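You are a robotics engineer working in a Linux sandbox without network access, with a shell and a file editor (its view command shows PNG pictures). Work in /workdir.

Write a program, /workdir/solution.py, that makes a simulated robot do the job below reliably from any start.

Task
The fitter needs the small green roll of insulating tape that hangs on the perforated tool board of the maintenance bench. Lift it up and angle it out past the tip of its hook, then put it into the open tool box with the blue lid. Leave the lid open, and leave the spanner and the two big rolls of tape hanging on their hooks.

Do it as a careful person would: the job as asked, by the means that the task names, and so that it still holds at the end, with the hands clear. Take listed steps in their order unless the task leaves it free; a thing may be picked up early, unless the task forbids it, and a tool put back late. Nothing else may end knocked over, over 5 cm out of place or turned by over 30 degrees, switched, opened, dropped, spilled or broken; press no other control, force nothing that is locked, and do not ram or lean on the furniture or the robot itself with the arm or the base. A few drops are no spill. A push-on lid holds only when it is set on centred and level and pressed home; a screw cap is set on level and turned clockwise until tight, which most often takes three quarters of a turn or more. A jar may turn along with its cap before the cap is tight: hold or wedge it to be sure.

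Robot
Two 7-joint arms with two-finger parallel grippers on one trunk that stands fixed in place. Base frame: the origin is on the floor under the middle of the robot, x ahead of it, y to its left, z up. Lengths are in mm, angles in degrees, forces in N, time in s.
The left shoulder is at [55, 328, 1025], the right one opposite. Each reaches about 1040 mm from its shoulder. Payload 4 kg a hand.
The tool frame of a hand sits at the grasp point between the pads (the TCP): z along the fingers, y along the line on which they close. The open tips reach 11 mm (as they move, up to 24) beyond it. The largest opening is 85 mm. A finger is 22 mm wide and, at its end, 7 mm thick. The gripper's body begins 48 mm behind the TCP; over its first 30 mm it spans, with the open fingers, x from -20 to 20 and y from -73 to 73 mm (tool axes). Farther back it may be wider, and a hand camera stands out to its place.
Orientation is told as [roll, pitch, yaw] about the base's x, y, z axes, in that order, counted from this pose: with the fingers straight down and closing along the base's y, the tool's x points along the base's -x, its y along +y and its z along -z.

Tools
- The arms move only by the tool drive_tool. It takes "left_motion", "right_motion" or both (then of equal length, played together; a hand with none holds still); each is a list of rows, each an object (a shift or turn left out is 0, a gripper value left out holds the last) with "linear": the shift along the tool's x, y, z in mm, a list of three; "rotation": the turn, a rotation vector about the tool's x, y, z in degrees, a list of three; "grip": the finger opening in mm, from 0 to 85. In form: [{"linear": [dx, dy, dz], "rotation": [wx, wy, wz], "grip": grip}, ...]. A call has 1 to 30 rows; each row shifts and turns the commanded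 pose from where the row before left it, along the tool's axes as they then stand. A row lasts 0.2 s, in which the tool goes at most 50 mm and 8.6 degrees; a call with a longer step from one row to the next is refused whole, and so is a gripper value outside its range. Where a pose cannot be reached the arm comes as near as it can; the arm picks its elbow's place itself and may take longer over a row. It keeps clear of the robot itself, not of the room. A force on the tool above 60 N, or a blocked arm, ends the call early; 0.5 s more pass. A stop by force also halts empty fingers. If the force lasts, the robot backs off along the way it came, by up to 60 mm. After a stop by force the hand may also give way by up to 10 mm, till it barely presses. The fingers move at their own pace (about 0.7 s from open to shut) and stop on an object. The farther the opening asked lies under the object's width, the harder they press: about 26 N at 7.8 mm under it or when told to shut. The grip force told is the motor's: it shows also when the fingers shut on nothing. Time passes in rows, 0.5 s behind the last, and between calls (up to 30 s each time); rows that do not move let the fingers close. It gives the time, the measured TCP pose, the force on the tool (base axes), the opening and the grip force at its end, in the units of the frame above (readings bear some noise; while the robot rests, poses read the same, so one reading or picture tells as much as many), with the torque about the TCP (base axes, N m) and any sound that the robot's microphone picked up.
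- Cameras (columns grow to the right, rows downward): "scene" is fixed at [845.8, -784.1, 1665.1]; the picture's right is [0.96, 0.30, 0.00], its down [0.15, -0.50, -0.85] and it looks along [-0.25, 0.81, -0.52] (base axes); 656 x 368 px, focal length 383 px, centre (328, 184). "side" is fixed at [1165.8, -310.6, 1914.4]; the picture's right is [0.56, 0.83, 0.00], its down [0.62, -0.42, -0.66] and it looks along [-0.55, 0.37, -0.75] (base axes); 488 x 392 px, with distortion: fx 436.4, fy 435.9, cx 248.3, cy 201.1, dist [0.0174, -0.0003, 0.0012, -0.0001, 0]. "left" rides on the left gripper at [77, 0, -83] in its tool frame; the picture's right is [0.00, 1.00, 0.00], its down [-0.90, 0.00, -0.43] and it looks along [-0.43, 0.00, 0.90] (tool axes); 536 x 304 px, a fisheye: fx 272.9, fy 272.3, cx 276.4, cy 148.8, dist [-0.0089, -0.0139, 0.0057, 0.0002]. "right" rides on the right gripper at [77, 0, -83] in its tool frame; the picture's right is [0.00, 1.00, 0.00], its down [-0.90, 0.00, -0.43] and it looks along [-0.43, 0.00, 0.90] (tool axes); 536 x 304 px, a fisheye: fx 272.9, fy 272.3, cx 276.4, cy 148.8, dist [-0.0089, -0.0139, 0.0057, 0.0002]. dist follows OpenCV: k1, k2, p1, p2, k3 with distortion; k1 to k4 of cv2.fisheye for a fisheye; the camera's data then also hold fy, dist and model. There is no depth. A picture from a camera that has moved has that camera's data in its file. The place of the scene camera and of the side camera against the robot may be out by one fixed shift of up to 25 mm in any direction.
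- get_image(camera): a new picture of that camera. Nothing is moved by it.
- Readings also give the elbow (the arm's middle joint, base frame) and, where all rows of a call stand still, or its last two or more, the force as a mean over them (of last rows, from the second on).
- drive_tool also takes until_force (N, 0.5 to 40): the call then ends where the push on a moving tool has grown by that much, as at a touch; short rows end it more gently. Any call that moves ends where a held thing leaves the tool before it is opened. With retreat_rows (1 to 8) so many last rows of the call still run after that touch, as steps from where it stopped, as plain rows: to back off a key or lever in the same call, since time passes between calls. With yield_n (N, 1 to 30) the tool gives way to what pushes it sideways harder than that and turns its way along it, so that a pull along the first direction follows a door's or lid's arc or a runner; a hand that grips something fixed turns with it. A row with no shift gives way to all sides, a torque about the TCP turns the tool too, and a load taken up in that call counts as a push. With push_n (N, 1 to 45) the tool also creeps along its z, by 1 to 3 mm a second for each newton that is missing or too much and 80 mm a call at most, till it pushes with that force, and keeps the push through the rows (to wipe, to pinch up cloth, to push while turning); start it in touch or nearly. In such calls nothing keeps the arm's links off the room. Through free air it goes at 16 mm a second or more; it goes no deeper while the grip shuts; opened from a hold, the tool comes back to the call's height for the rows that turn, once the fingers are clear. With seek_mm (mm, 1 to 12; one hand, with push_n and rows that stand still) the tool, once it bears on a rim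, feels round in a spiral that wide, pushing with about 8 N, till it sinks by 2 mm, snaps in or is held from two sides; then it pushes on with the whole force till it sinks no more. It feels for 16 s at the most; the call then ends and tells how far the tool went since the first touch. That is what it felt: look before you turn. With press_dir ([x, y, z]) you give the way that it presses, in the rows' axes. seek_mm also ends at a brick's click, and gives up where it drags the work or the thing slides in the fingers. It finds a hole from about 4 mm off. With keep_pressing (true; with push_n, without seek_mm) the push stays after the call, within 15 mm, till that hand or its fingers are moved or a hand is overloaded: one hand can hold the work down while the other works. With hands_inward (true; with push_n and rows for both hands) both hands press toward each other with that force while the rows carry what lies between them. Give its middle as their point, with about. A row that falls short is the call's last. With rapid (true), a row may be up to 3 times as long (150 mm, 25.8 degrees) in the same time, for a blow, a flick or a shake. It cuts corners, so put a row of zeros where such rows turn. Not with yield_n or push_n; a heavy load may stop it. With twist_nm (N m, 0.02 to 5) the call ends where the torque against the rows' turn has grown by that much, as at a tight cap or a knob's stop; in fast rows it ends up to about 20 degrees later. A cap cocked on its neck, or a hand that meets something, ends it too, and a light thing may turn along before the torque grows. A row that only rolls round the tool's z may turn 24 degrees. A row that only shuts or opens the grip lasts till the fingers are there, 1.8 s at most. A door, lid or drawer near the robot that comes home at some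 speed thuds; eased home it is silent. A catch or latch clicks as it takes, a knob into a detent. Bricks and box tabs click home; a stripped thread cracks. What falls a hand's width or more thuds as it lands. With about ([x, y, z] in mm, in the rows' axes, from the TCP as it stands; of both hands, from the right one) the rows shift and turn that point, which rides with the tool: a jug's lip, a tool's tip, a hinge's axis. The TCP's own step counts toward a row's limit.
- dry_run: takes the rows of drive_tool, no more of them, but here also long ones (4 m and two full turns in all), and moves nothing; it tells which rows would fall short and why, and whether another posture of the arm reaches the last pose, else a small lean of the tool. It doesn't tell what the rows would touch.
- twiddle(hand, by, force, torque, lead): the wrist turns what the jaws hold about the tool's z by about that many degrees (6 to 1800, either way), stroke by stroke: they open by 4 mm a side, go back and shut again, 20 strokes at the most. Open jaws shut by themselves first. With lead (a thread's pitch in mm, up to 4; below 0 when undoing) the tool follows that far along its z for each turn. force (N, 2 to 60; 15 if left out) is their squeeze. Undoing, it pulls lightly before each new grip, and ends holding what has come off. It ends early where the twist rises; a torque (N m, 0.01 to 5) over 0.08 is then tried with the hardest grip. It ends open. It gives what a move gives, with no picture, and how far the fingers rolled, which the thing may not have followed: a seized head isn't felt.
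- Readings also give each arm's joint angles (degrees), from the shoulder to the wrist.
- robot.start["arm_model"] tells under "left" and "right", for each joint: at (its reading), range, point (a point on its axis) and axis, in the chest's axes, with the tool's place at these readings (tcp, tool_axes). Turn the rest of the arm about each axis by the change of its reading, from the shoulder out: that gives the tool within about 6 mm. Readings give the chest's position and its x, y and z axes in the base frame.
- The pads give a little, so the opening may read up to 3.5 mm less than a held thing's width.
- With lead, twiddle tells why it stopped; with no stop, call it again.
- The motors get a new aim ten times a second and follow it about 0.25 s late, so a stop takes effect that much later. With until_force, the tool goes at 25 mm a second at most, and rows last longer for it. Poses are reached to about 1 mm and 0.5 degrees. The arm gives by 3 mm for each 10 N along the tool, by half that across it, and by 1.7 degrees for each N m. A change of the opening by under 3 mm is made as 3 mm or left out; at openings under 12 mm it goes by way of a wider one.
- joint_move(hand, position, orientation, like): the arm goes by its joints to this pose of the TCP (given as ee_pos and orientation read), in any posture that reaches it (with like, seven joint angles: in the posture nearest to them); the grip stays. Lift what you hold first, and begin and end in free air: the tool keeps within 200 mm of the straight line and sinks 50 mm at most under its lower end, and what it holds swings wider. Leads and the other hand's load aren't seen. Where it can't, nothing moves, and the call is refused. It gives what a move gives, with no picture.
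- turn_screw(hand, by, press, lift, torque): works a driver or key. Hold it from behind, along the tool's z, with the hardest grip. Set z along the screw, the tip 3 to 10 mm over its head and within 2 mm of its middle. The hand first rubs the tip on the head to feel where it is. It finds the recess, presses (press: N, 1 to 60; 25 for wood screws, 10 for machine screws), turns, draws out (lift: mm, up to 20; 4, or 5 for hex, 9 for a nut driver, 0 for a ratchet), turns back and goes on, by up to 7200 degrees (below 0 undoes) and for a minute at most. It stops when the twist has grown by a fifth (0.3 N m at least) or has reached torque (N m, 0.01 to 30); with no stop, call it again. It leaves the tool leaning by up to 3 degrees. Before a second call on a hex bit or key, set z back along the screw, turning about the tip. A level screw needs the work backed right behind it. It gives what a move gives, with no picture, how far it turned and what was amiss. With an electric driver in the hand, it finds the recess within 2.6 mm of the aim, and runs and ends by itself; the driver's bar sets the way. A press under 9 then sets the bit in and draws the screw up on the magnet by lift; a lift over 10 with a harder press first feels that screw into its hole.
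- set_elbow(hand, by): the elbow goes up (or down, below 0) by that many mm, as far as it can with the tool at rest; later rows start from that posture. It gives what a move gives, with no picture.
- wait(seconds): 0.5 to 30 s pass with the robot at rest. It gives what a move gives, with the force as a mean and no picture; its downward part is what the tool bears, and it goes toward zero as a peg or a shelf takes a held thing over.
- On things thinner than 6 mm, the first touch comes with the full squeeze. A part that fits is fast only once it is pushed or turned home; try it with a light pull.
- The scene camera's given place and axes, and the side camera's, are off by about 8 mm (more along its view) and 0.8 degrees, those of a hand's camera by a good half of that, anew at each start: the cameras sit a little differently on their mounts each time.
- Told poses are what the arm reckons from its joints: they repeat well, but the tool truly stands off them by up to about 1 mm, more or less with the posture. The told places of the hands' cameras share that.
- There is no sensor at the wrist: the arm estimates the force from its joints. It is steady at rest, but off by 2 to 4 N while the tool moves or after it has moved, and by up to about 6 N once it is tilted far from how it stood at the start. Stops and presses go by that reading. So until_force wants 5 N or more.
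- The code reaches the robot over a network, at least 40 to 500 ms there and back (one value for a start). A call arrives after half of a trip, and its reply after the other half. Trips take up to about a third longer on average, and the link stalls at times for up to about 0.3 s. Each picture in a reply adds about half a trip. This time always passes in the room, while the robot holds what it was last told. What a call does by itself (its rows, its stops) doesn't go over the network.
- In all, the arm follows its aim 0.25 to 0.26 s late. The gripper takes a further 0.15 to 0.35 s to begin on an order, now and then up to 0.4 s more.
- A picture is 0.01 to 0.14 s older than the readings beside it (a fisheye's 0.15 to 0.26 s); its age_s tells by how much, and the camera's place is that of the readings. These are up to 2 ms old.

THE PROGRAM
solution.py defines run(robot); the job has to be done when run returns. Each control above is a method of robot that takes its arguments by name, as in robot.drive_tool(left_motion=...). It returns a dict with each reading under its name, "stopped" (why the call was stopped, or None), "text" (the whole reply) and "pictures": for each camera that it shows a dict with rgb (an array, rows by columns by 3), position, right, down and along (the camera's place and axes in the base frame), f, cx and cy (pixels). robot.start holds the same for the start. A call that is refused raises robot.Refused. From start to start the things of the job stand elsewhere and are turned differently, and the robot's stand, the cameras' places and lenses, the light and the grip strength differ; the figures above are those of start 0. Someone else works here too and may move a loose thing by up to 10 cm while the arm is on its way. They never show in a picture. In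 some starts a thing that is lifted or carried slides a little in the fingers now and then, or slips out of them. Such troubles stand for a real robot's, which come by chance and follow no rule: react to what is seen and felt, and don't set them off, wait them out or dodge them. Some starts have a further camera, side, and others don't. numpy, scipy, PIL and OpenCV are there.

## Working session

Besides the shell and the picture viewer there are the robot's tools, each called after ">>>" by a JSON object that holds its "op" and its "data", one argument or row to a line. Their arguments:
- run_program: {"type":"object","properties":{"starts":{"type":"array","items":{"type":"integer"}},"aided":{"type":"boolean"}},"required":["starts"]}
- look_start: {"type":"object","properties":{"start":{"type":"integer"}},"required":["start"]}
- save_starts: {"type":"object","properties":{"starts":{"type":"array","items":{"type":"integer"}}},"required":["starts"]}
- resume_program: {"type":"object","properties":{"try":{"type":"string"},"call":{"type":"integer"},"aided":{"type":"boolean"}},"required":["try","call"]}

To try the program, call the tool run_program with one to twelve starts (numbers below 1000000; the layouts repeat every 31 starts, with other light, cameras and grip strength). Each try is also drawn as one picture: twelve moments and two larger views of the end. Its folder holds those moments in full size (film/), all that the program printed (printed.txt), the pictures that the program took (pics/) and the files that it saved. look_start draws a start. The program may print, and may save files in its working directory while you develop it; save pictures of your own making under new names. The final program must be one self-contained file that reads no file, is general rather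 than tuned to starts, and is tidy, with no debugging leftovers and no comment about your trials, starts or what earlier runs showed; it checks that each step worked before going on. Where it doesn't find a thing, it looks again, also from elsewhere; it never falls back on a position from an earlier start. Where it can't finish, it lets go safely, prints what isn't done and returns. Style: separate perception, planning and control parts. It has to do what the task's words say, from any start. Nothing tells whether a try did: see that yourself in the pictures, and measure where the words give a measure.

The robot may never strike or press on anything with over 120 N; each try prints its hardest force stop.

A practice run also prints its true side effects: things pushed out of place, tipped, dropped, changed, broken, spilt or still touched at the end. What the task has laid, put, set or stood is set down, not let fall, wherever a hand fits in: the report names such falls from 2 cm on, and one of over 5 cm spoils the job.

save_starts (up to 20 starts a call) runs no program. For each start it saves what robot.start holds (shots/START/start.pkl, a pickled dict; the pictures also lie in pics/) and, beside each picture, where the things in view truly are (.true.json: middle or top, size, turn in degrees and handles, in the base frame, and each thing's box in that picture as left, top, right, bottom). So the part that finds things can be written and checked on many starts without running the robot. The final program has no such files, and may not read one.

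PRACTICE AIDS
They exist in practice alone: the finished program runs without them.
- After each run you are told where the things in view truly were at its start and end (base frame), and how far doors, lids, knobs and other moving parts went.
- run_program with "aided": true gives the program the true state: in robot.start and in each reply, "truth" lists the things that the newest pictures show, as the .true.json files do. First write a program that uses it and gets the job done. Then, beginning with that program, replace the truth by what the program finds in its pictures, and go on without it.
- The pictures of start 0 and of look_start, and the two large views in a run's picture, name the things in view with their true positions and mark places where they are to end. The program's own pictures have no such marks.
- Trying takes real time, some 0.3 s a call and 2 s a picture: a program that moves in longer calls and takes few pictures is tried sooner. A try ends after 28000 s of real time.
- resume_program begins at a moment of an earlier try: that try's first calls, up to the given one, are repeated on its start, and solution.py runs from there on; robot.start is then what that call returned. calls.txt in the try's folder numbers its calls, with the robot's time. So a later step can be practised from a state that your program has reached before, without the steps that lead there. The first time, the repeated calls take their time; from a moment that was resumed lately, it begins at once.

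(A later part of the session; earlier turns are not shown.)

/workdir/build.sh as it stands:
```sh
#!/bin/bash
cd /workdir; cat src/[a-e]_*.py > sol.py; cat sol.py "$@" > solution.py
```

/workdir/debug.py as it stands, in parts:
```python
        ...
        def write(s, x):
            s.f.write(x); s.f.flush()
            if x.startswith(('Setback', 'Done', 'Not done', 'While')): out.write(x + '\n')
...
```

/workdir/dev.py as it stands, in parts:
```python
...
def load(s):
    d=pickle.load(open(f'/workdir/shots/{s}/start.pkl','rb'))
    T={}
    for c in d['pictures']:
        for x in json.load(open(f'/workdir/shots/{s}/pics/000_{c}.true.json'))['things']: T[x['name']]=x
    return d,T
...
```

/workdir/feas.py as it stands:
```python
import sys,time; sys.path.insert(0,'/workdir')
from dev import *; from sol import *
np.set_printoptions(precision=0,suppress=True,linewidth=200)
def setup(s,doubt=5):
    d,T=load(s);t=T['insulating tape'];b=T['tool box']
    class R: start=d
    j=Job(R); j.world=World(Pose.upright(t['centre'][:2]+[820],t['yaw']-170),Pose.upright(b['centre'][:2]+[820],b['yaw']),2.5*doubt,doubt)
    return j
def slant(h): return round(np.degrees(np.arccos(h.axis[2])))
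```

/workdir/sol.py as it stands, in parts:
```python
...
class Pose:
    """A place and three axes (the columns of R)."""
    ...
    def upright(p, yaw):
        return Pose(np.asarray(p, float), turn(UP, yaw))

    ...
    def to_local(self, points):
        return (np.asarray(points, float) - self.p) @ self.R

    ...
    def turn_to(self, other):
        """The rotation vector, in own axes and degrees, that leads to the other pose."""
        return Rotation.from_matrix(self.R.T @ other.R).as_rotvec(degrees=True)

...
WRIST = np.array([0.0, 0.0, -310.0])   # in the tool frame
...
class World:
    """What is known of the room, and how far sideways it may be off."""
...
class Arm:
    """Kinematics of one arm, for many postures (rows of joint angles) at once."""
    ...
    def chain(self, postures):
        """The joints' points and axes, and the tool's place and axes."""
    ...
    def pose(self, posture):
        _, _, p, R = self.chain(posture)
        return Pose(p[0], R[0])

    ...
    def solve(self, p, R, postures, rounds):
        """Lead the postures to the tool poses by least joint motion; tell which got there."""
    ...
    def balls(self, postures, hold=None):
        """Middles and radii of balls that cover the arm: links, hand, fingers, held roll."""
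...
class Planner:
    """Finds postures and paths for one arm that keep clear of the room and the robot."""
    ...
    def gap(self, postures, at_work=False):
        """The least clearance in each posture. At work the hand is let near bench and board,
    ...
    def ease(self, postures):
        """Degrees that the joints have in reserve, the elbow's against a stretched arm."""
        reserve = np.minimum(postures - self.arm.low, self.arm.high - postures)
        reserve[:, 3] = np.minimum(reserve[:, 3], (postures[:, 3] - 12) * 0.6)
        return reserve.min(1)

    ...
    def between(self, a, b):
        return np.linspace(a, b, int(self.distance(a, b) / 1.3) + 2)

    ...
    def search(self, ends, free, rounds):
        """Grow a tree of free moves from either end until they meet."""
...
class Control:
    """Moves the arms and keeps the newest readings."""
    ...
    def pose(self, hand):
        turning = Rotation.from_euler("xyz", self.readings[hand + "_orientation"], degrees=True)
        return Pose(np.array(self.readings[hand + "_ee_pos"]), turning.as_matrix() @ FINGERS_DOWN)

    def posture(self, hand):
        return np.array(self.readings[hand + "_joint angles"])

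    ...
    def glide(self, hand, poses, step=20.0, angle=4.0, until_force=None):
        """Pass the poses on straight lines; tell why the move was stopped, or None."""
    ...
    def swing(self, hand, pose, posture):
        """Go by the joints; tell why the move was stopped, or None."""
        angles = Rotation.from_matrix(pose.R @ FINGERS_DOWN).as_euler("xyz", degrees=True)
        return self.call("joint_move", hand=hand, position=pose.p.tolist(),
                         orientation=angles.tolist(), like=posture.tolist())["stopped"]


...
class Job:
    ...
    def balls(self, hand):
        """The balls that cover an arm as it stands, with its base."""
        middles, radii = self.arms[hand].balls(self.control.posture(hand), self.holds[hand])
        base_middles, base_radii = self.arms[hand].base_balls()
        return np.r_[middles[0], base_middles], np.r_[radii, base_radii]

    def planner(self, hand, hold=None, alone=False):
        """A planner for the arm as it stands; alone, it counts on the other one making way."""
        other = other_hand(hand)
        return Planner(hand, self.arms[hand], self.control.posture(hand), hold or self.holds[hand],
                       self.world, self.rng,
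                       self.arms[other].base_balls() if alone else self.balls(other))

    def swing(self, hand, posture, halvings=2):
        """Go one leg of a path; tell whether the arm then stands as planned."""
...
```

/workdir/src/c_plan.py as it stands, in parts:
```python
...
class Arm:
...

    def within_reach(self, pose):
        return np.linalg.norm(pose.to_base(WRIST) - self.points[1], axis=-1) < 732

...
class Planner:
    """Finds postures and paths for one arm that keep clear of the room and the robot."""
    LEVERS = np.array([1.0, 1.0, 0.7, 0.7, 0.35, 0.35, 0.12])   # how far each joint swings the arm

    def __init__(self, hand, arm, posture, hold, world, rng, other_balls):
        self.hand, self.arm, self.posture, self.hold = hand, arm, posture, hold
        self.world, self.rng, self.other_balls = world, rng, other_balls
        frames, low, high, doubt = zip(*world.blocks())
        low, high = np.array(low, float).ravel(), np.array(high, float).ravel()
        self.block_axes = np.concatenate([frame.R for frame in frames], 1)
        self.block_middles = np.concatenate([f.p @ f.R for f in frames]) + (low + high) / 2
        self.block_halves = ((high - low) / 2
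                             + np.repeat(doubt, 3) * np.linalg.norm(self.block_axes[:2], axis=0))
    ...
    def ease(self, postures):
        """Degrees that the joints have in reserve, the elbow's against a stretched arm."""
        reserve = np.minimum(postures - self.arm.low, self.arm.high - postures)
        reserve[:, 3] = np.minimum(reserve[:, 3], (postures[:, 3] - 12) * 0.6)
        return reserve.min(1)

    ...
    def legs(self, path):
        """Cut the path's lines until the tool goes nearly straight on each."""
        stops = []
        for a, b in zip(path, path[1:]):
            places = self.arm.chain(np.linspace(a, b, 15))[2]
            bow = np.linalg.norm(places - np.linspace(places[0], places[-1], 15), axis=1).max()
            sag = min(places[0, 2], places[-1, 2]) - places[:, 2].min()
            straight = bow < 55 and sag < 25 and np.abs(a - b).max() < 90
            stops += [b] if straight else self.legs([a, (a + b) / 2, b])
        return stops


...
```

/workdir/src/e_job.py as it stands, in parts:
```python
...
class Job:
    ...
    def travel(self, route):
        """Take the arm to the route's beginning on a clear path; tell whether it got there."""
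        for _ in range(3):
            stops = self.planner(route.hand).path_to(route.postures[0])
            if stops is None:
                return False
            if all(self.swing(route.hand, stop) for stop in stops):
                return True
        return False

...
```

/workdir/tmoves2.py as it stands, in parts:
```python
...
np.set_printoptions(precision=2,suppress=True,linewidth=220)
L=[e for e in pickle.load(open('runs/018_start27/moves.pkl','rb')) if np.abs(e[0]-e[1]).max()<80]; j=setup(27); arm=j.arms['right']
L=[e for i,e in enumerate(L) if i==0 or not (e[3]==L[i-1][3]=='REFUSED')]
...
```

View /workdir/view/a.png

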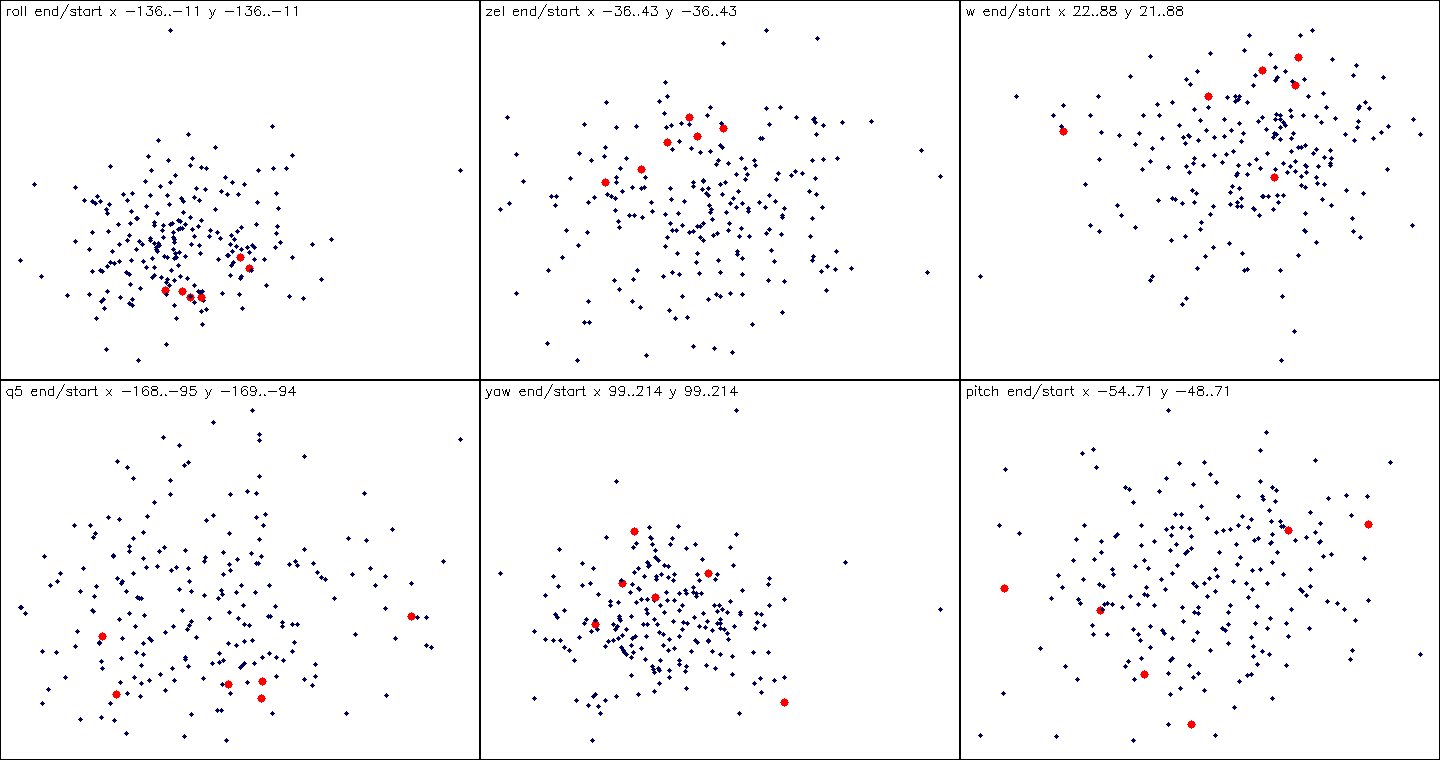

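```bash
cd /workdir && cat > tmoves3.py <<'EOF'
from feas import *
import pickle,glob,re
np.set_printoptions(precision=0,suppress=True,linewidth=220)
j=setup(27); M=[]
for f in sorted(glob.glob('runs/0*_start*/full.txt')):
    if f[5:8]<'008': continue
    last={}; rows=[]
    for l in open(f):
        if 'REFUSED' in l: rows.append('REF'); continue
        m=re.match(r'\s+([\d.]+) (joint|drive) (\w) \[.*?\] q \[(.*?)\]',l)
        if m: d=re.search(r'dq ([\d.]+)',l); rows.append((m[2],m[3],np.array(m[4].replace('.','. ').split(),float),float(d[1]) if d else 0))
    for i,r in enumerate(rows):
        if r=='REF': n=rows[i+2]; M.append((n[1],last[n[1]],n[2],'REF')); continue
        if r[0]=='joint' and r[1] in last:
            if r[3]>100: M.append((r[1],last[r[1]],rows[i+5][2],'FLIP'))
            elif r[3]<15: M.append((r[1],last[r[1]],r[2],'ok'))
        last[r[1]]=r[2]
L=[e for e in pickle.load(open('runs/018_start27/moves.pkl','rb')) if np.abs(e[0]-e[1]).max()<80]
M+=[('r',e[0],e[1],e[3].lower() if e[3]!='ok' else 'ok') for i,e in enumerate(L) if i==0 or not (e[3]==L[i-1][3]=='REFUSED')]
F=[]
for h,a,q,o in M:
    arm=j.arms['left' if h=='l' else 'right']; pa,pq=arm.pose(a),arm.pose(q); el=lambda p:np.degrees(np.arcsin(p.R[2,2]))
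    _,_,P,Rr=arm.chain(np.linspace(a,q,21))
    f=(el(pa),el(pq)-el(pa),np.degrees(np.arccos(np.clip(pa.R[:,2]@pq.R[:,2],-1,1))),np.linalg.norm(pa.turn_to(pq)),np.linalg.norm(pa.p-pq.p),np.abs(a-q).max(),pq.p[2]-pa.p[2])
    F.append(f)
    if o!='ok': print(o,h,np.array(f),pa.turn_to(pq),pa.to_local(pq.p),q-a)
F=np.array(F); ok=np.array([m[3]=='ok' for m in M]); print(len(M))
for k,n in ((1,'del'),(2,'zswing'),(3,'turn'),(5,'dq')):
    b=np.array([-90,-40,-25,-15,-8,0,8,12,16,20,24,28,35,45,60,200]); print(n,[(int(x),int(y),int(z)) for x,y,z in zip(b,np.histogram(F[ok,k],b)[0],np.histogram(F[~ok,k],b)[0]) if y or z])
pickle.dump(M,open('moves_all.pkl','wb'))
EOF
OMP_NUM_THREADS=1 python3 tmoves3.py
```

```text
REF r [ -20.  -18.   19.   41.  140.   34. -119.] [-13. -14.  36.] [-102.   92.  -27.] [ -3.  -2.  -1.   3.  13.  13. -34.]
FLIP r [ -5.  11.  19.  23. 204.  37. -58.] [ 6. 18. 12.] [134. 106. 110.] [ -6. -26.  -5. -14. -37.  -8.  -9.]
REF r [ -8.  14.  19.  19.  56.  32. -28.] [13. 14. -4.] [44. 29. 18.] [  3.  -9.  -2.   7. -32.  -6.  23.]
REF l [ -13.  -40.   51.   72.  498.   52. -251.] [-51. -11. -50.] [ 170.  378. -276.] [  0.  15. -21. -36. -38.  25. -52.]
FLIP r [  2.   4.   7.  15. 134.  25.   2.] [  4.  -6. -13.] [ -4.   3. 134.] [ -1. -17.   0. -25.  -9.  -1.   1.]
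REF r [-24.  31.  32.  33. 127.  49.  52.] [32. -5.  4.] [-77. -94.  38.] [  1.  -9.  -9.   1. -49.   5.  26.]
flip r [  4.  15.  22.  26. 170.  37. 111.] [ 12. -18. -14.] [-59. -88. 133.] [-12. -17.   2. -37.  -6.   7.  -4.]
flip r [ -2.  24.  44.  63. 218.  43. 216.] [  9. -44. -44.] [-153. -154.   20.] [-26. -12.   1. -43.   9.  37.  14.]
refused r [ -0.  18.  54.  54. 313.  46.  29.] [-12.  52.  -3.] [ 124.   52. -282.] [  9.  12.   7.  46. -22. -17.  29.]
refused r [-6. 22. 24. 55. 36. 31. 27.] [25.  3. 49.] [ 24. -25.  10.] [ -3.  -2. -18.   6. -31.   0. -22.]
refused r [-11.  20.  37.  46. 373.  37.  -7.] [36. -9. 27.] [-177. -311.  105.] [ 23. -13.  -2.   2. -37.   3.  -8.]
refused r [-17.  23.  29.  33. 171.  28.  24.] [ 17. -23.  15.] [-157.  -24.   62.] [  1.  -7. -16.  -5. -28.  11.   2.]
768
del [(-90, 10, 0), (-40, 53, 1), (-25, 59, 1), (-15, 85, 0), (-8, 164, 0), (0, 137, 1), (8, 44, 1), (12, 36, 2), (16, 41, 1), (20, 38, 4), (24, 29, 0), (28, 36, 1), (35, 19, 0), (45, 5, 0)]
zswing [(0, 163, 1), (8, 81, 0), (12, 76, 0), (16, 80, 3), (20, 78, 1), (24, 50, 1), (28, 99, 2), (35, 88, 2), (45, 35, 2), (60, 6, 0)]
turn [(0, 72, 0), (8, 48, 0), (12, 51, 1), (16, 51, 1), (20, 52, 1), (24, 42, 1), (28, 101, 2), (35, 116, 1), (45, 118, 3), (60, 105, 2)]
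dq [(0, 85, 0), (8, 50, 0), (12, 57, 0), (16, 44, 0), (20, 55, 0), (24, 67, 2), (28, 132, 3), (35, 108, 4), (45, 104, 3), (60, 54, 0)]
```

```bash
cd /workdir && cat > tmoves4.py <<'EOF'
from feas import *
import pickle
np.set_printoptions(precision=1,suppress=True,linewidth=220)
j=setup(27); M=pickle.load(open('moves_all.pkl','rb')); bad=np.array([m[3]!='ok' for m in M]); real=np.arange(len(M))<len(M)-220
A=np.array([m[1] for m in M]); Q=np.array([m[2] for m in M]); arm=j.arms['right']
def chain(X):
    out=[np.array(x) for x in arm.chain(X)]; l=np.array([m[0]=='l' for m in M])
    for o,x in zip(out,j.arms['left'].chain(X[l])): o[l]=x
    return out
_,_,P,Rr=chain(Q)
res=np.minimum(Q-arm.low,arm.high-Q); print('reserve of failures',res[bad].min(1),res[bad].argmin(1)+1)
for name,r in (('j1-6',res[:,:6].min(1)),('j7',res[:,6]),('j1,3,5',res[:,[0,2,4]].min(1)),('j6',res[:,5])):
    b=[0,15,25,35,45,60,200]; print(name,'real ok',np.histogram(r[real&~bad],b)[0],'bad',np.histogram(r[real&bad],b)[0],'exp',np.histogram(r[~real&~bad],b)[0],np.histogram(r[~real&bad],b)[0])
def auc(f): return np.sort([(f[~bad]>=x).mean() for x in f[bad]])*100
best=[]
for W in (100,300,500,1000):
  for lam in (10,50,150):
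    for cap in (10,20,30,180):
        X=A.copy(); worst=np.full(len(M),-999.); errs=[]
        for it in range(8):
            p,a,t,R=chain(X); e=np.c_[P-t,W*Rotation.from_matrix(Rr@R.transpose(0,2,1)).as_rotvec()]
            J=np.concatenate([np.cross(a,t[:,None]-p),W*a],2)
            s=np.degrees(J@np.linalg.solve(J.transpose(0,2,1)@J+lam**2*np.eye(6),e[...,None]))[...,0]
            s*=cap/np.maximum(cap,np.abs(s).max(1,keepdims=True)); X=X+s; errs.append(np.linalg.norm(e,axis=1))
            worst=np.maximum(worst,np.abs(X[:,[0,2,4]]).max(1))
        errs=np.array(errs)
        for n,f in (('limit',worst),('stall',(errs[1:4]/errs[:3]).max(0))): r=auc(f); best.append((r.mean(),n,W,lam,cap,r))
for b in sorted(best,key=lambda b:b[0])[:4]: print(b)
EOF
OMP_NUM_THREADS=1 python3 tmoves4.py
```

```text
reserve of failures [18.  31.  15.  19.  32.  14.  16.6 27.8 18.8 15.6 34.3 19.4] [1 5 5 4 5 5 5 6 5 5 5 5]
j1-6 real ok [ 11  55 100 186 161  29] bad [1 3 2 0 0 0] exp [14 43 83 63 11  0] [0 4 2 0 0 0]
j7 real ok [  0   6  12  19  20 485] bad [0 0 0 0 0 6] exp [  0   0   0   0   0 214] [0 0 0 0 0 6]
j1,3,5 real ok [  4  14  33 112 116 263] bad [1 2 2 0 0 1] exp [13 41 72 66 22  0] [0 4 2 0 0 0]
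j6 real ok [  7  41  76 106 139 173] bad [0 0 0 4 2 0] exp [ 0  2 22 71 96 23] [0 0 1 1 4 0]
(np.float64(16.942239858906525), 'limit', 1000, 150, 10, array([ 2.2,  2.6,  3.4,  4.4,  4.6,  4.8,  5.8,  9. , 25.7, 27.1, 30.4, 83.2]))
(np.float64(16.9863315696649), 'limit', 300, 10, 10, array([ 2.2,  2.9,  3.6,  4.4,  4.4,  5.2,  6.1,  7.7, 26.1, 27.2, 31.1, 83.1]))
(np.float64(16.9863315696649), 'limit', 300, 50, 10, array([ 2.4,  2.8,  3.6,  4.5,  4.5,  5. ,  6.1,  8.3, 25.5, 27.2, 30.7, 83.2]))
(np.float64(16.997354497354497), 'limit', 300, 50, 180, array([ 2.6,  2.9,  3.3,  4. ,  4. ,  4.4,  5.3, 11.9, 19.7, 22.4, 43.3, 80.3]))/workdir/tmoves4.py:27: RuntimeWarning: invalid value encountered in divide
  for n,f in (('limit',worst),('stall',(errs[1:4]/errs[:3]).max(0))): r=auc(f); best.append((r.mean(),n,W,lam,cap,r))
```

```bash
cd /workdir && python3 - <<'EOF'
import pickle,numpy as np
L=pickle.load(open('runs/018_start27/moves.pkl','rb'))
C=[];seen=set()
for a,q,r,out,t in L:
    if out!='ok' and tuple(a) not in seen: seen.add(tuple(a)); C.append((a.round(2).tolist(),q.round(2).tolist()))
open('exp3.py','w').write('''
np.set_printoptions(precision=1,suppress=True,linewidth=200)
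CASES=%r
def run(robot):
    import pickle
    arm=Arm(robot.start,'right'); left=Arm(robot.start,'left'); c=Control(robot); A=c.posture('right')
    w=World(Pose.upright([782,220,820],0),Pose.upright([714,-170,820],-178),5,5)
    m,r=left.balls(c.posture('left')); rng=np.random.default_rng(2); P=Planner('right',arm,A,None,w,rng,(m[0],r))
    B0=np.array([-132.,-47,-122,84,-152,70,25.]); LOG=[]
    def go(q):
        t=c.readings['clock']; a=c.posture('right')
        try: s=c.swing('right',arm.pose(q),q); r=c.posture('right'); out='ok' if np.abs(r-q).max()<30 and not s else 'FLIP'
        except Refusal as e: out='REFUSED'; r=a
        LOG.append((a,q,r,out,c.readings['clock']-t)); pickle.dump(LOG,open('moves.pkl','wb'))
        if out!='ok': print(len(LOG),out,a,q,r)
        return out
    goals=[np.array(x) for case in CASES for x in case]
    while len(LOG)<480:
        a=c.posture('right')
        q=goals.pop(0) if goals else None
        while q is None:
            q=B0+rng.normal(size=7)*[10,12,12,15,12,10,20]
            if not(P.ease(q[None])[0]>10 and P.gap(P.between(a,q)).min()>30): q=None
        for m in np.linspace(a,q,int(np.abs(a-q).max()/12)+2)[1:]:
            if go(m)=='FLIP': return
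    print('n',len(LOG))
'''%C)
EOF
./build.sh exp3.py
```

```text
(no output)
```

>>> {"op": "resume_program", "data": {
  "try": "016_start27",
  "call": 30,
  "aided": true
}}

```text
start 27: the simulator could not run this start; take another
```

```bash
cd /workdir; ls -d runs/02* runs/019*; ls runs/020* 2>/dev/null; cat runs/020*/printed.txt 2>/dev/null | head
```

```text
runs/019_start27
runs/020_start27
moves.pkl
pics
printed.txt
solution.py
```

```bash
cd /workdir && ./build.sh && ls -l --time-style=full-iso runs/020_start27 && cat > tmoves5.py <<'EOF'
from feas import *
import pickle,collections
np.set_printoptions(precision=1,suppress=True,linewidth=220)
L=pickle.load(open(sys.argv[1]+'/moves.pkl','rb')); j=setup(27); arm=j.arms['right']; P=j.planner('right')
print(len(L),collections.Counter(e[3] for e in L),'last gap',P.gap(L[-1][2]))
dev=[np.linalg.norm(np.diff(arm.balls([e[1],e[2]])[0],axis=0),axis=2).max() for e in L]
print('dev',np.percentile(dev,[50,75,90,97,100]),'t',np.percentile([e[4] for e in L],[50,100]),'reserve<35',np.mean([P.ease(e[1][None])[0]<35 for e in L]))
for e in L:
    if e[3]!='ok': print(e)
EOF
OMP_NUM_THREADS=1 timeout 100 python3 tmoves5.py runs/020_start27
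```

```text
total 192
-rw-r--r-- 1 agent agent 107302 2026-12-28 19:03:51.058655708 +0000 moves.pkl
drwxr-xr-x 2 agent agent   4096 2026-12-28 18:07:22.965864174 +0000 pics
-rw-r--r-- 1 agent agent      0 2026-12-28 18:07:19.407838986 +0000 printed.txt
-rw-r--r-- 1 agent agent  78741 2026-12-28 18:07:18.905620780 +0000 solution.py
394 Counter({'ok': 394}) last gap [29.7]
dev [10.3 13.8 16.9 20.9 52.9] t [1.4 2.3] reserve<35 0.9365482233502538
```

```bash
cd /workdir && python3 - <<'EOF'
def sub(f,a,b):
    s=open(f).read(); assert s.count(a)==1,(f,a,s.count(a)); open(f,'w').write(s.replace(a,b))
C='src/c_plan.py'; E='src/e_job.py'
sub(C,'''        """Cut the path's lines until the tool goes nearly straight on each."""
''','''        """Cut the path's lines until the tool goes nearly straight on each. Near a joint's
        limit they are kept short, so that the robot does not turn to another posture."""
''')
sub(C,'''            straight = bow < 55 and sag < 25 and np.abs(a - b).max() < 90
            stops += [b] if straight else self.legs([a, (a + b) / 2, b])
''','''            longest = self.SHORT_LEG if self.arm.reserve(b)[:6].min() < 38 else self.LONG_LEG
            good = bow < 55 and sag < 25 and (np.abs(a - b) < longest).all()
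            stops += [b] if good else self.legs([a, (a + b) / 2, b])
''')
sub(C,'''        reserve = np.minimum(postures - self.arm.low, self.arm.high - postures)
''','''        reserve = self.arm.reserve(postures)
''')
sub(C,'''    def within_reach(self, pose):''','''    def reserve(self, postures):
        """Degrees from each joint to its nearer limit."""
        return np.minimum(postures - self.low, self.high - postures)

    def within_reach(self, pose):''')
sub(C,'''# how far each joint swings the arm
''','''# how far each joint swings the arm
    SHORT_LEG, LONG_LEG = np.r_[[13] * 6, 30], np.r_[[60] * 6, 90]   # degrees per joint
''')
sub(E,'''        for _ in range(3):
            stops = self.planner''','''        for _ in range(5):
            stops = self.planner''')
EOF
./build.sh && grep -n "while " solution.py; (OMP_NUM_THREADS=1 timeout 400 python3 mock.py 'seed=1' 0 1 17 21 27 7 | cut -c1-200 & OMP_NUM_THREADS=1 timeout 400 python3 mock.py 'seed=1' 3 9 15 22 26 23 | cut -c1-200; wait); python3 -m pyflakes solution.py 2>&1 | head; awk 'length>104' solution.py | head; grep -n -i -E "debug|trial|start [0-9]|TODO|open\(" solution.py
```

```text
1038:            while chain[-1] > 0:
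1063:        while kept[-1] < len(path) - 1:
3 1 OK  calls 30 travel 375 carry 944 mingap 18 8s | take l sl 50 gap 50; lay l gap 21 tilt 20
9 1 OK  calls 39 travel 408 carry 804 mingap 23 5s | take l sl 35 gap 37; lay l gap 16 tilt 0
15 1 OK  calls 39 travel 326 carry 792 mingap 26 7s | take r sl 40 gap 58; lay r gap 23 tilt 16
22 1 OK  calls 29 travel 249 carry 683 mingap 13 4s | take r sl 40 gap 58; lay r gap 9 tilt 0
26 1 OK  calls 30 travel 268 carry 807 mingap 25 4s | take r sl 45 gap 55; lay r gap 21 tilt 16
23 1 OK  calls 49 travel 528 carry 768 mingap 22 11s | take r sl 45 gap 55; lay r gap 19 tilt 16
0 1 OK  calls 38 travel 518 carry 939 mingap 19 8s | take l sl 65 gap 16; lay l gap 22 tilt 29
1 1 OK  calls 23 travel 296 carry 852 mingap 8 8s | take l sl 55 gap 39; lay l gap 21 tilt 24
17 1 OK  calls 50 travel 495 carry 846 mingap 24 14s | take l sl 50 gap 35; lay l gap 21 tilt 31
21 1 OK  calls 41 travel 515 carry 825 mingap 16 10s | take r sl 50 gap 38; lay r gap 18 tilt 20
27 1 OK  calls 42 travel 316 carry 710 mingap 17 8s | take r sl 40 gap 44; lay r gap 16 tilt 0
7 1 OK  calls 30 travel 319 carry 923 mingap 25 8s | take r sl 35 gap 60; lay r gap 21 tilt 10
python3.13: No module named pyflakes
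            if self.control.glide(hand, [Pose(shoulder + aside @ wrist - R @ WRIST, R)], until_force=10):
```

```bash
cd /workdir && python3 - <<'EOF'
def sub(f,a,b):
    s=open(f).read(); assert s.count(a)==1,(f,a,s.count(a)); open(f,'w').write(s.replace(a,b))
sub('src/e_job.py','''            if self.control.glide(hand, [Pose(shoulder + aside @ wrist - R @ WRIST, R)], until_force=10):
''','''            pose = Pose(shoulder + aside @ wrist - R @ WRIST, R)
            if self.control.glide(hand, [pose], until_force=10):
''')
EOF
./build.sh && cat > unused.py <<'EOF'
import ast,collections
t=ast.parse(open('solution.py').read()); loads=collections.Counter()
for n in ast.walk(t):
    if isinstance(n,ast.Name) and isinstance(n.ctx,ast.Load): loads[n.id]+=1
    if isinstance(n,ast.Attribute) and isinstance(n.ctx,ast.Load): loads[n.attr]+=1
for n in ast.walk(t):
    if isinstance(n,(ast.FunctionDef,ast.ClassDef)) and not loads[n.name] and not n.name.startswith('__'): print('def',n.name)
    if isinstance(n,ast.Attribute) and isinstance(n.ctx,ast.Store) and not loads[n.attr]: print('attr',n.attr)
    if isinstance(n,ast.Name) and isinstance(n.ctx,ast.Store) and not loads[n.id] and n.id!='_': print('name',n.id,n.lineno)
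    if isinstance(n,ast.FunctionDef):
        L={m.id for m in ast.walk(n) if isinstance(m,ast.Name) and isinstance(m.ctx,ast.Load)}
        for a in n.args.args:
            if a.arg not in L and a.arg not in('self','_','cls'): print('arg',n.name,a.arg)
        for m in ast.walk(n):
            if isinstance(m,ast.Name) and isinstance(m.ctx,ast.Store) and m.id not in L and m.id!='_': print('local',n.name,m.id)
EOF
python3 unused.py; wc -l solution.py; cmp sol.py solution.py
```

```text
def run
1613 solution.py
```

>>> {"op": "run_program", "data": {
  "starts": [100,101,102,103,104,105,106,107,108,109,110,111]
}}

```text
start 100: the program ran to its end; ended at 100 s after 45 calls; force stops 0; side effects: none; picture: runs/021_start100/film.png
truly, at the start (base frame, mm): insulating tape middle [782.0, 220.0, 1220.0], turned 170.0 degrees; tool box middle [626.0, -337.0, 881.0], turned 162.0 degrees; tool box lid middle [573.0, -503.0, 1037.0], turned to 105.0 degrees (shut 0.0, open 105.0); spanner middle [781.0, 240.0, 1330.0], turned -104.0 degrees
truly, at the end (base frame, mm): insulating tape middle [696.0, -358.0, 833.0], turned 58.0 degrees; tool box middle [626.0, -337.0, 882.0], turned 162.0 degrees; tool box lid middle [573.0, -503.0, 1037.0], turned to 105.0 degrees (shut 0.0, open 105.0); maintenance bench upper drawer middle [570.0, -238.0, 680.0], slid to 0.0 (shut 0.0, open 416.0); spanner middle [781.0, 240.0, 1330.0], turned -104.0 degrees
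truly, parts that move: tool box lid turns from 0 (shut) to 105 (open) degrees: 105 at the start, 105 to 105 on the way, 105 at the end; maintenance bench upper drawer slides from 0 (shut) to 416 (open) mm: 0 at the start, 0 to 0 on the way, 0 at the end; maintenance bench second drawer slides from 0 (shut) to 416 (open) mm: -0 at the start, -0 to -0 on the way, -0 at the end
Done: the roll lies in the tool box.

start 101: the program ran to its end; ended at 84 s after 52 calls; force stops 0; side effects: none; picture: runs/021_start101/film.png
truly, at the start (base frame, mm): insulating tape middle [832.0, 170.0, 1220.0], turned 170.0 degrees; tool box middle [792.0, -207.0, 881.0], turned -90.0 degrees
truly, at the end (base frame, mm): insulating tape middle [817.0, -101.0, 833.0], turned 156.0 degrees; tool box middle [792.0, -207.0, 882.0], turned -90.0 degrees; tool box lid middle [967.0, -208.0, 1037.0], turned to 105.0 degrees (shut 0.0, open 105.0); workshop cloth middle [1101.0, -47.0, 820.0], its own corners [[1025.0, -169.0, 821.0], [1218.0, -127.0, 821.0], [1176.0, 68.0, 821.0], [983.0, 26.0, 821.0]], 100% lying open; spanner middle [1044.0, -350.0, 824.0], turned 15.0 degrees; spanner middle [831.0, 190.0, 1330.0], turned -104.0 degrees; maintenance bench upper drawer middle [620.0, -288.0, 680.0], slid to 0.0 (shut 0.0, open 416.0)
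truly, parts that move: tool box lid turns from 0 (shut) to 105 (open) degrees: 105 at the start, 105 to 105 on the way, 105 at the end; maintenance bench upper drawer slides from 0 (shut) to 416 (open) mm: 0 at the start, 0 to 0 on the way, 0 at the end; maintenance bench second drawer slides from 0 (shut) to 416 (open) mm: -0 at the start, -0 to -0 on the way, -0 at the end
Done: the roll lies in the tool box.

start 102: the program ran to its end; ended at 100 s after 59 calls; force stops 0; side effects: none; picture: runs/021_start102/film.png
truly, at the start (base frame, mm): insulating tape middle [433.0, 814.0, 1220.0], turned -145.0 degrees; tool box middle [851.0, 524.0, 881.0], turned -132.0 degrees
truly, at the end (base frame, mm): insulating tape middle [840.0, 488.0, 833.0], turned 128.0 degrees; tool box middle [851.0, 524.0, 882.0], turned -132.0 degrees; tool box lid middle [980.0, 407.0, 1037.0], turned to 105.0 degrees (shut 0.0, open 105.0); workshop cloth middle [777.0, 852.0, 820.0], its own corners [[809.0, 711.0, 821.0], [915.0, 878.0, 821.0], [748.0, 985.0, 821.0], [642.0, 819.0, 821.0]], 100% lying open; spanner middle [1105.0, 752.0, 824.0], turned 60.0 degrees; maintenance bench upper drawer middle [607.0, 341.0, 680.0], slid to 0.0 (shut 0.0, open 416.0)
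truly, parts that move: tool box lid turns from 0 (shut) to 105 (open) degrees: 105 at the start, 105 to 105 on the way, 105 at the end; maintenance bench upper drawer slides from 0 (shut) to 416 (open) mm: 0 at the start, 0 to 0 on the way, 0 at the end; maintenance bench second drawer slides from 0 (shut) to 416 (open) mm: -0 at the start, -0 to -0 on the way, -0 at the end
Done: the roll lies in the tool box.

start 103: the program ran to its end; ended at 167 s after 84 calls; force stops 0; side effects: none; picture: runs/021_start103/film.png
truly, at the start (base frame, mm): insulating tape middle [782.0, 270.0, 1220.0], turned 170.0 degrees; tool box middle [701.0, -313.0, 881.0], turned 2.0 degrees; spanner middle [781.0, 290.0, 1330.0], turned -104.0 degrees; tool box lid middle [696.0, -138.0, 1037.0], turned to 105.0 degrees (shut 0.0, open 105.0)
truly, at the end (base frame, mm): insulating tape middle [737.0, -315.0, 834.0], turned 139.0 degrees; tool box middle [701.0, -313.0, 882.0], turned 2.0 degrees; tool box lid middle [696.0, -138.0, 1037.0], turned to 105.0 degrees (shut 0.0, open 105.0); maintenance bench upper drawer middle [570.0, -188.0, 680.0], slid to 0.0 (shut 0.0, open 416.0)
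truly, parts that move: tool box lid turns from 0 (shut) to 105 (open) degrees: 105 at the start, 105 to 105 on the way, 105 at the end; maintenance bench upper drawer slides from 0 (shut) to 416 (open) mm: 0 at the start, 0 to 0 on the way, 0 at the end; maintenance bench second drawer slides from 0 (shut) to 416 (open) mm: -0 at the start, -0 to -0 on the way, -0 at the end
Setback: the tool box has been moved.
Done: the roll lies in the tool box.

start 104: the program ran to its end; ended at 110 s after 49 calls; force stops 0; side effects: none; picture: runs/021_start104/film.png
truly, at the start (base frame, mm): insulating tape middle [832.0, 270.0, 1220.0], turned 170.0 degrees; tool box middle [707.0, -141.0, 881.0], turned 177.0 degrees; tool box lid middle [697.0, -315.0, 1037.0], turned to 105.0 degrees (shut 0.0, open 105.0); spanner middle [831.0, 290.0, 1330.0], turned -104.0 degrees
truly, at the end (base frame, mm): insulating tape middle [711.0, -151.0, 833.0], turned 73.0 degrees; tool box middle [707.0, -141.0, 882.0], turned 177.0 degrees; tool box lid middle [697.0, -315.0, 1037.0], turned to 105.0 degrees (shut 0.0, open 105.0); maintenance bench upper drawer middle [620.0, -188.0, 680.0], slid to 0.0 (shut 0.0, open 416.0)
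truly, parts that move: tool box lid turns from 0 (shut) to 105 (open) degrees: 105 at the start, 105 to 105 on the way, 105 at the end; maintenance bench upper drawer slides from 0 (shut) to 416 (open) mm: 0 at the start, 0 to 0 on the way, 0 at the end; maintenance bench second drawer slides from 0 (shut) to 416 (open) mm: -0 at the start, -0 to -0 on the way, -0 at the end
Done: the roll lies in the tool box.

start 105: the program ran to its end; ended at 161 s after 87 calls; force stops 0; side effects: none; picture: runs/021_start105/film.png
truly, at the start (base frame, mm): insulating tape middle [832.0, 270.0, 1220.0], turned 170.0 degrees; tool box middle [572.0, -259.0, 881.0], turned 25.0 degrees; tool box lid middle [497.0, -101.0, 1037.0], turned to 105.0 degrees (shut 0.0, open 105.0); spanner middle [831.0, 290.0, 1330.0], turned -104.0 degrees
truly, at the end (base frame, mm): insulating tape middle [590.0, -238.0, 833.0], turned 165.0 degrees; tool box middle [572.0, -259.0, 882.0], turned 25.0 degrees; tool box lid middle [497.0, -101.0, 1037.0], turned to 105.0 degrees (shut 0.0, open 105.0); maintenance bench upper drawer middle [620.0, -188.0, 680.0], slid to 0.0 (shut 0.0, open 416.0)
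truly, parts that move: tool box lid turns from 0 (shut) to 105 (open) degrees: 105 at the start, 105 to 105 on the way, 105 at the end; maintenance bench upper drawer slides from 0 (shut) to 416 (open) mm: 0 at the start, 0 to 0 on the way, 0 at the end; maintenance bench second drawer slides from 0 (shut) to 416 (open) mm: -0 at the start, -0 to -0 on the way, -0 at the end
Done: the roll lies in the tool box.

start 106: the program ran to its end; ended at 157 s after 71 calls; force stops 0; side effects: none; picture: runs/021_start106/film.png
truly, at the start (base frame, mm): insulating tape middle [832.0, 270.0, 1220.0], turned 170.0 degrees; tool box middle [659.0, -234.0, 881.0], turned 36.0 degrees; tool box lid middle [556.0, -93.0, 1037.0], turned to 105.0 degrees (shut 0.0, open 105.0); spanner middle [831.0, 290.0, 1330.0], turned -104.0 degrees
truly, at the end (base frame, mm): insulating tape middle [662.0, -246.0, 833.0], turned 103.0 degrees; tool box middle [659.0, -234.0, 882.0], turned 36.0 degrees; tool box lid middle [556.0, -93.0, 1037.0], turned to 105.0 degrees (shut 0.0, open 105.0); maintenance bench upper drawer middle [620.0, -188.0, 680.0], slid to 0.0 (shut 0.0, open 416.0)
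truly, parts that move: tool box lid turns from 0 (shut) to 105 (open) degrees: 105 at the start, 105 to 105 on the way, 105 at the end; maintenance bench upper drawer slides from 0 (shut) to 416 (open) mm: 0 at the start, 0 to 0 on the way, 0 at the end; maintenance bench second drawer slides from 0 (shut) to 416 (open) mm: -0 at the start, -0 to -0 on the way, -0 at the end
Done: the roll lies in the tool box.

start 107: the program ran to its end; ended at 107 s after 65 calls; force stops 0; side effects: none; picture: runs/021_start107/film.png
truly, at the start (base frame, mm): insulating tape middle [782.0, 220.0, 1220.0], turned 170.0 degrees; tool box middle [748.0, -191.0, 881.0], turned -64.0 degrees; spanner middle [781.0, 240.0, 1330.0], turned -104.0 degrees
truly, at the end (base frame, mm): insulating tape middle [802.0, -239.0, 833.0], turned 75.0 degrees; tool box middle [748.0, -191.0, 882.0], turned -64.0 degrees; tool box lid middle [905.0, -114.0, 1037.0], turned to 105.0 degrees (shut 0.0, open 105.0); workshop cloth middle [1051.0, 3.0, 820.0], its own corners [[975.0, -119.0, 821.0], [1168.0, -77.0, 821.0], [1126.0, 118.0, 821.0], [933.0, 76.0, 821.0]], 100% lying open; maintenance bench upper drawer middle [570.0, -238.0, 680.0], slid to 0.0 (shut 0.0, open 416.0); spanner middle [781.0, 240.0, 1330.0], turned -104.0 degrees; spanner middle [1186.0, -300.0, 824.0], turned 15.0 degrees
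truly, parts that move: tool box lid turns from 0 (shut) to 105 (open) degrees: 105 at the start, 105 to 105 on the way, 105 at the end; maintenance bench upper drawer slides from 0 (shut) to 416 (open) mm: 0 at the start, 0 to 0 on the way, 0 at the end; maintenance bench second drawer slides from 0 (shut) to 416 (open) mm: -0 at the start, -0 to -0 on the way, -0 at the end
Done: the roll lies in the tool box.

start 108: the program ran to its end; ended at 106 s after 56 calls; force stops 0; side effects: none; picture: runs/021_start108/film.png
truly, at the start (base frame, mm): insulating tape middle [832.0, 270.0, 1220.0], turned 170.0 degrees; tool box middle [758.0, -228.0, 881.0], turned 171.0 degrees; tool box lid middle [731.0, -401.0, 1037.0], turned to 105.0 degrees (shut 0.0, open 105.0); spanner middle [831.0, 290.0, 1330.0], turned -104.0 degrees
truly, at the end (base frame, mm): insulating tape middle [829.0, -247.0, 833.0], turned 103.0 degrees; tool box middle [758.0, -228.0, 882.0], turned 171.0 degrees; tool box lid middle [731.0, -401.0, 1037.0], turned to 105.0 degrees (shut 0.0, open 105.0); spanner middle [831.0, 290.0, 1330.0], turned -104.0 degrees; spanner middle [1191.0, -250.0, 824.0], turned 15.0 degrees; workshop cloth middle [1101.0, 53.0, 820.0], its own corners [[1025.0, -69.0, 821.0], [1218.0, -27.0, 821.0], [1176.0, 168.0, 821.0], [983.0, 126.0, 821.0]], 100% lying open
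truly, parts that move: tool box lid turns from 0 (shut) to 105 (open) degrees: 105 at the start, 105 to 105 on the way, 105 at the end
Done: the roll lies in the tool box.

start 109: the program ran to its end; ended at 105 s after 48 calls; force stops 0; side effects: none; picture: runs/021_start109/film.png
truly, at the start (base frame, mm): insulating tape middle [782.0, 220.0, 1220.0], turned 170.0 degrees; tool box middle [625.0, -218.0, 881.0], turned 154.0 degrees; tool box lid middle [548.0, -375.0, 1037.0], turned to 105.0 degrees (shut 0.0, open 105.0); spanner middle [781.0, 240.0, 1330.0], turned -104.0 degrees
truly, at the end (base frame, mm): insulating tape middle [716.0, -272.0, 833.0], turned 43.0 degrees; tool box middle [625.0, -218.0, 882.0], turned 154.0 degrees; tool box lid middle [548.0, -375.0, 1037.0], turned to 105.0 degrees (shut 0.0, open 105.0); maintenance bench upper drawer middle [570.0, -238.0, 680.0], slid to 0.0 (shut 0.0, open 416.0); spanner middle [781.0, 240.0, 1330.0], turned -104.0 degrees; spanner middle [1100.0, -337.0, 824.0], turned 15.0 degrees
truly, parts that move: tool box lid turns from 0 (shut) to 105 (open) degrees: 105 at the start, 105 to 105 on the way, 105 at the end; maintenance bench upper drawer slides from 0 (shut) to 416 (open) mm: 0 at the start, 0 to 0 on the way, 0 at the end; maintenance bench second drawer slides from 0 (shut) to 416 (open) mm: -0 at the start, -0 to -0 on the way, -0 at the end
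Done: the roll lies in the tool box.

start 110: the program ran to its end; ended at 123 s after 74 calls; force stops 0; side effects: none; picture: runs/021_start110/film.png
truly, at the start (base frame, mm): insulating tape middle [682.0, 420.0, 1220.0], turned 170.0 degrees; tool box middle [322.0, -13.0, 881.0], turned 77.0 degrees; spanner middle [681.0, 440.0, 1330.0], turned -104.0 degrees; tool box lid middle [152.0, 25.0, 1037.0], turned to 105.0 degrees (shut 0.0, open 105.0)
truly, at the end (base frame, mm): insulating tape middle [308.0, -7.0, 833.0], turned -31.0 degrees; tool box middle [322.0, -13.0, 882.0], turned 77.0 degrees; tool box lid middle [152.0, 25.0, 1037.0], turned to 105.0 degrees (shut 0.0, open 105.0); maintenance bench upper drawer middle [470.0, -38.0, 680.0], slid to 0.0 (shut 0.0, open 416.0)
truly, parts that move: tool box lid turns from 0 (shut) to 105 (open) degrees: 105 at the start, 105 to 105 on the way, 105 at the end; maintenance bench upper drawer slides from 0 (shut) to 416 (open) mm: 0 at the start, 0 to 0 on the way, 0 at the end; maintenance bench second drawer slides from 0 (shut) to 416 (open) mm: -0 at the start, -0 to -0 on the way, -0 at the end
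Done: the roll lies in the tool box.

start 111: the program ran to its end; ended at 112 s after 58 calls; force stops 0; side effects: none; picture: runs/021_start111/film.png
truly, at the start (base frame, mm): insulating tape middle [832.0, 320.0, 1220.0], turned 170.0 degrees; tool box middle [762.0, -175.0, 881.0], turned -76.0 degrees; spanner middle [831.0, 340.0, 1330.0], turned -104.0 degrees
truly, at the end (base frame, mm): insulating tape middle [765.0, -137.0, 833.0], turned 61.0 degrees; tool box middle [762.0, -175.0, 882.0], turned -76.0 degrees; tool box lid middle [931.0, -133.0, 1037.0], turned to 105.0 degrees (shut 0.0, open 105.0); maintenance bench upper drawer middle [620.0, -138.0, 680.0], slid to 0.0 (shut 0.0, open 416.0)
truly, parts that move: tool box lid turns from 0 (shut) to 105 (open) degrees: 105 at the start, 105 to 105 on the way, 105 at the end; maintenance bench upper drawer slides from 0 (shut) to 416 (open) mm: 0 at the start, 0 to 0 on the way, 0 at the end; maintenance bench second drawer slides from 0 (shut) to 416 (open) mm: -0 at the start, -0 to -0 on the way, -0 at the end
Done: the roll lies in the tool box.
```

```bash
cd /workdir && cp solution.py old/solution_021.py && cat > ends.py <<'EOF'
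import sys,glob,cv2,numpy as np
ims=[]
for f in sorted(glob.glob(f'runs/{sys.argv[1]}_start*/film.png')):
    im=cv2.imread(f); h,w=im.shape[:2]; im=im[int(h*0.615):,:w//2]; im=cv2.resize(im,(600,360)); cv2.putText(im,f.split('/')[1],(5,20),0,0.6,(0,255,255),2); ims.append(im)
while len(ims)%3: ims.append(0*ims[0])
cv2.imwrite('view/ends.png',np.vstack([np.hstack(ims[i:i+3]) for i in range(0,len(ims),3)]))
EOF
python3 ends.py 021
```

```text
(no output)
```

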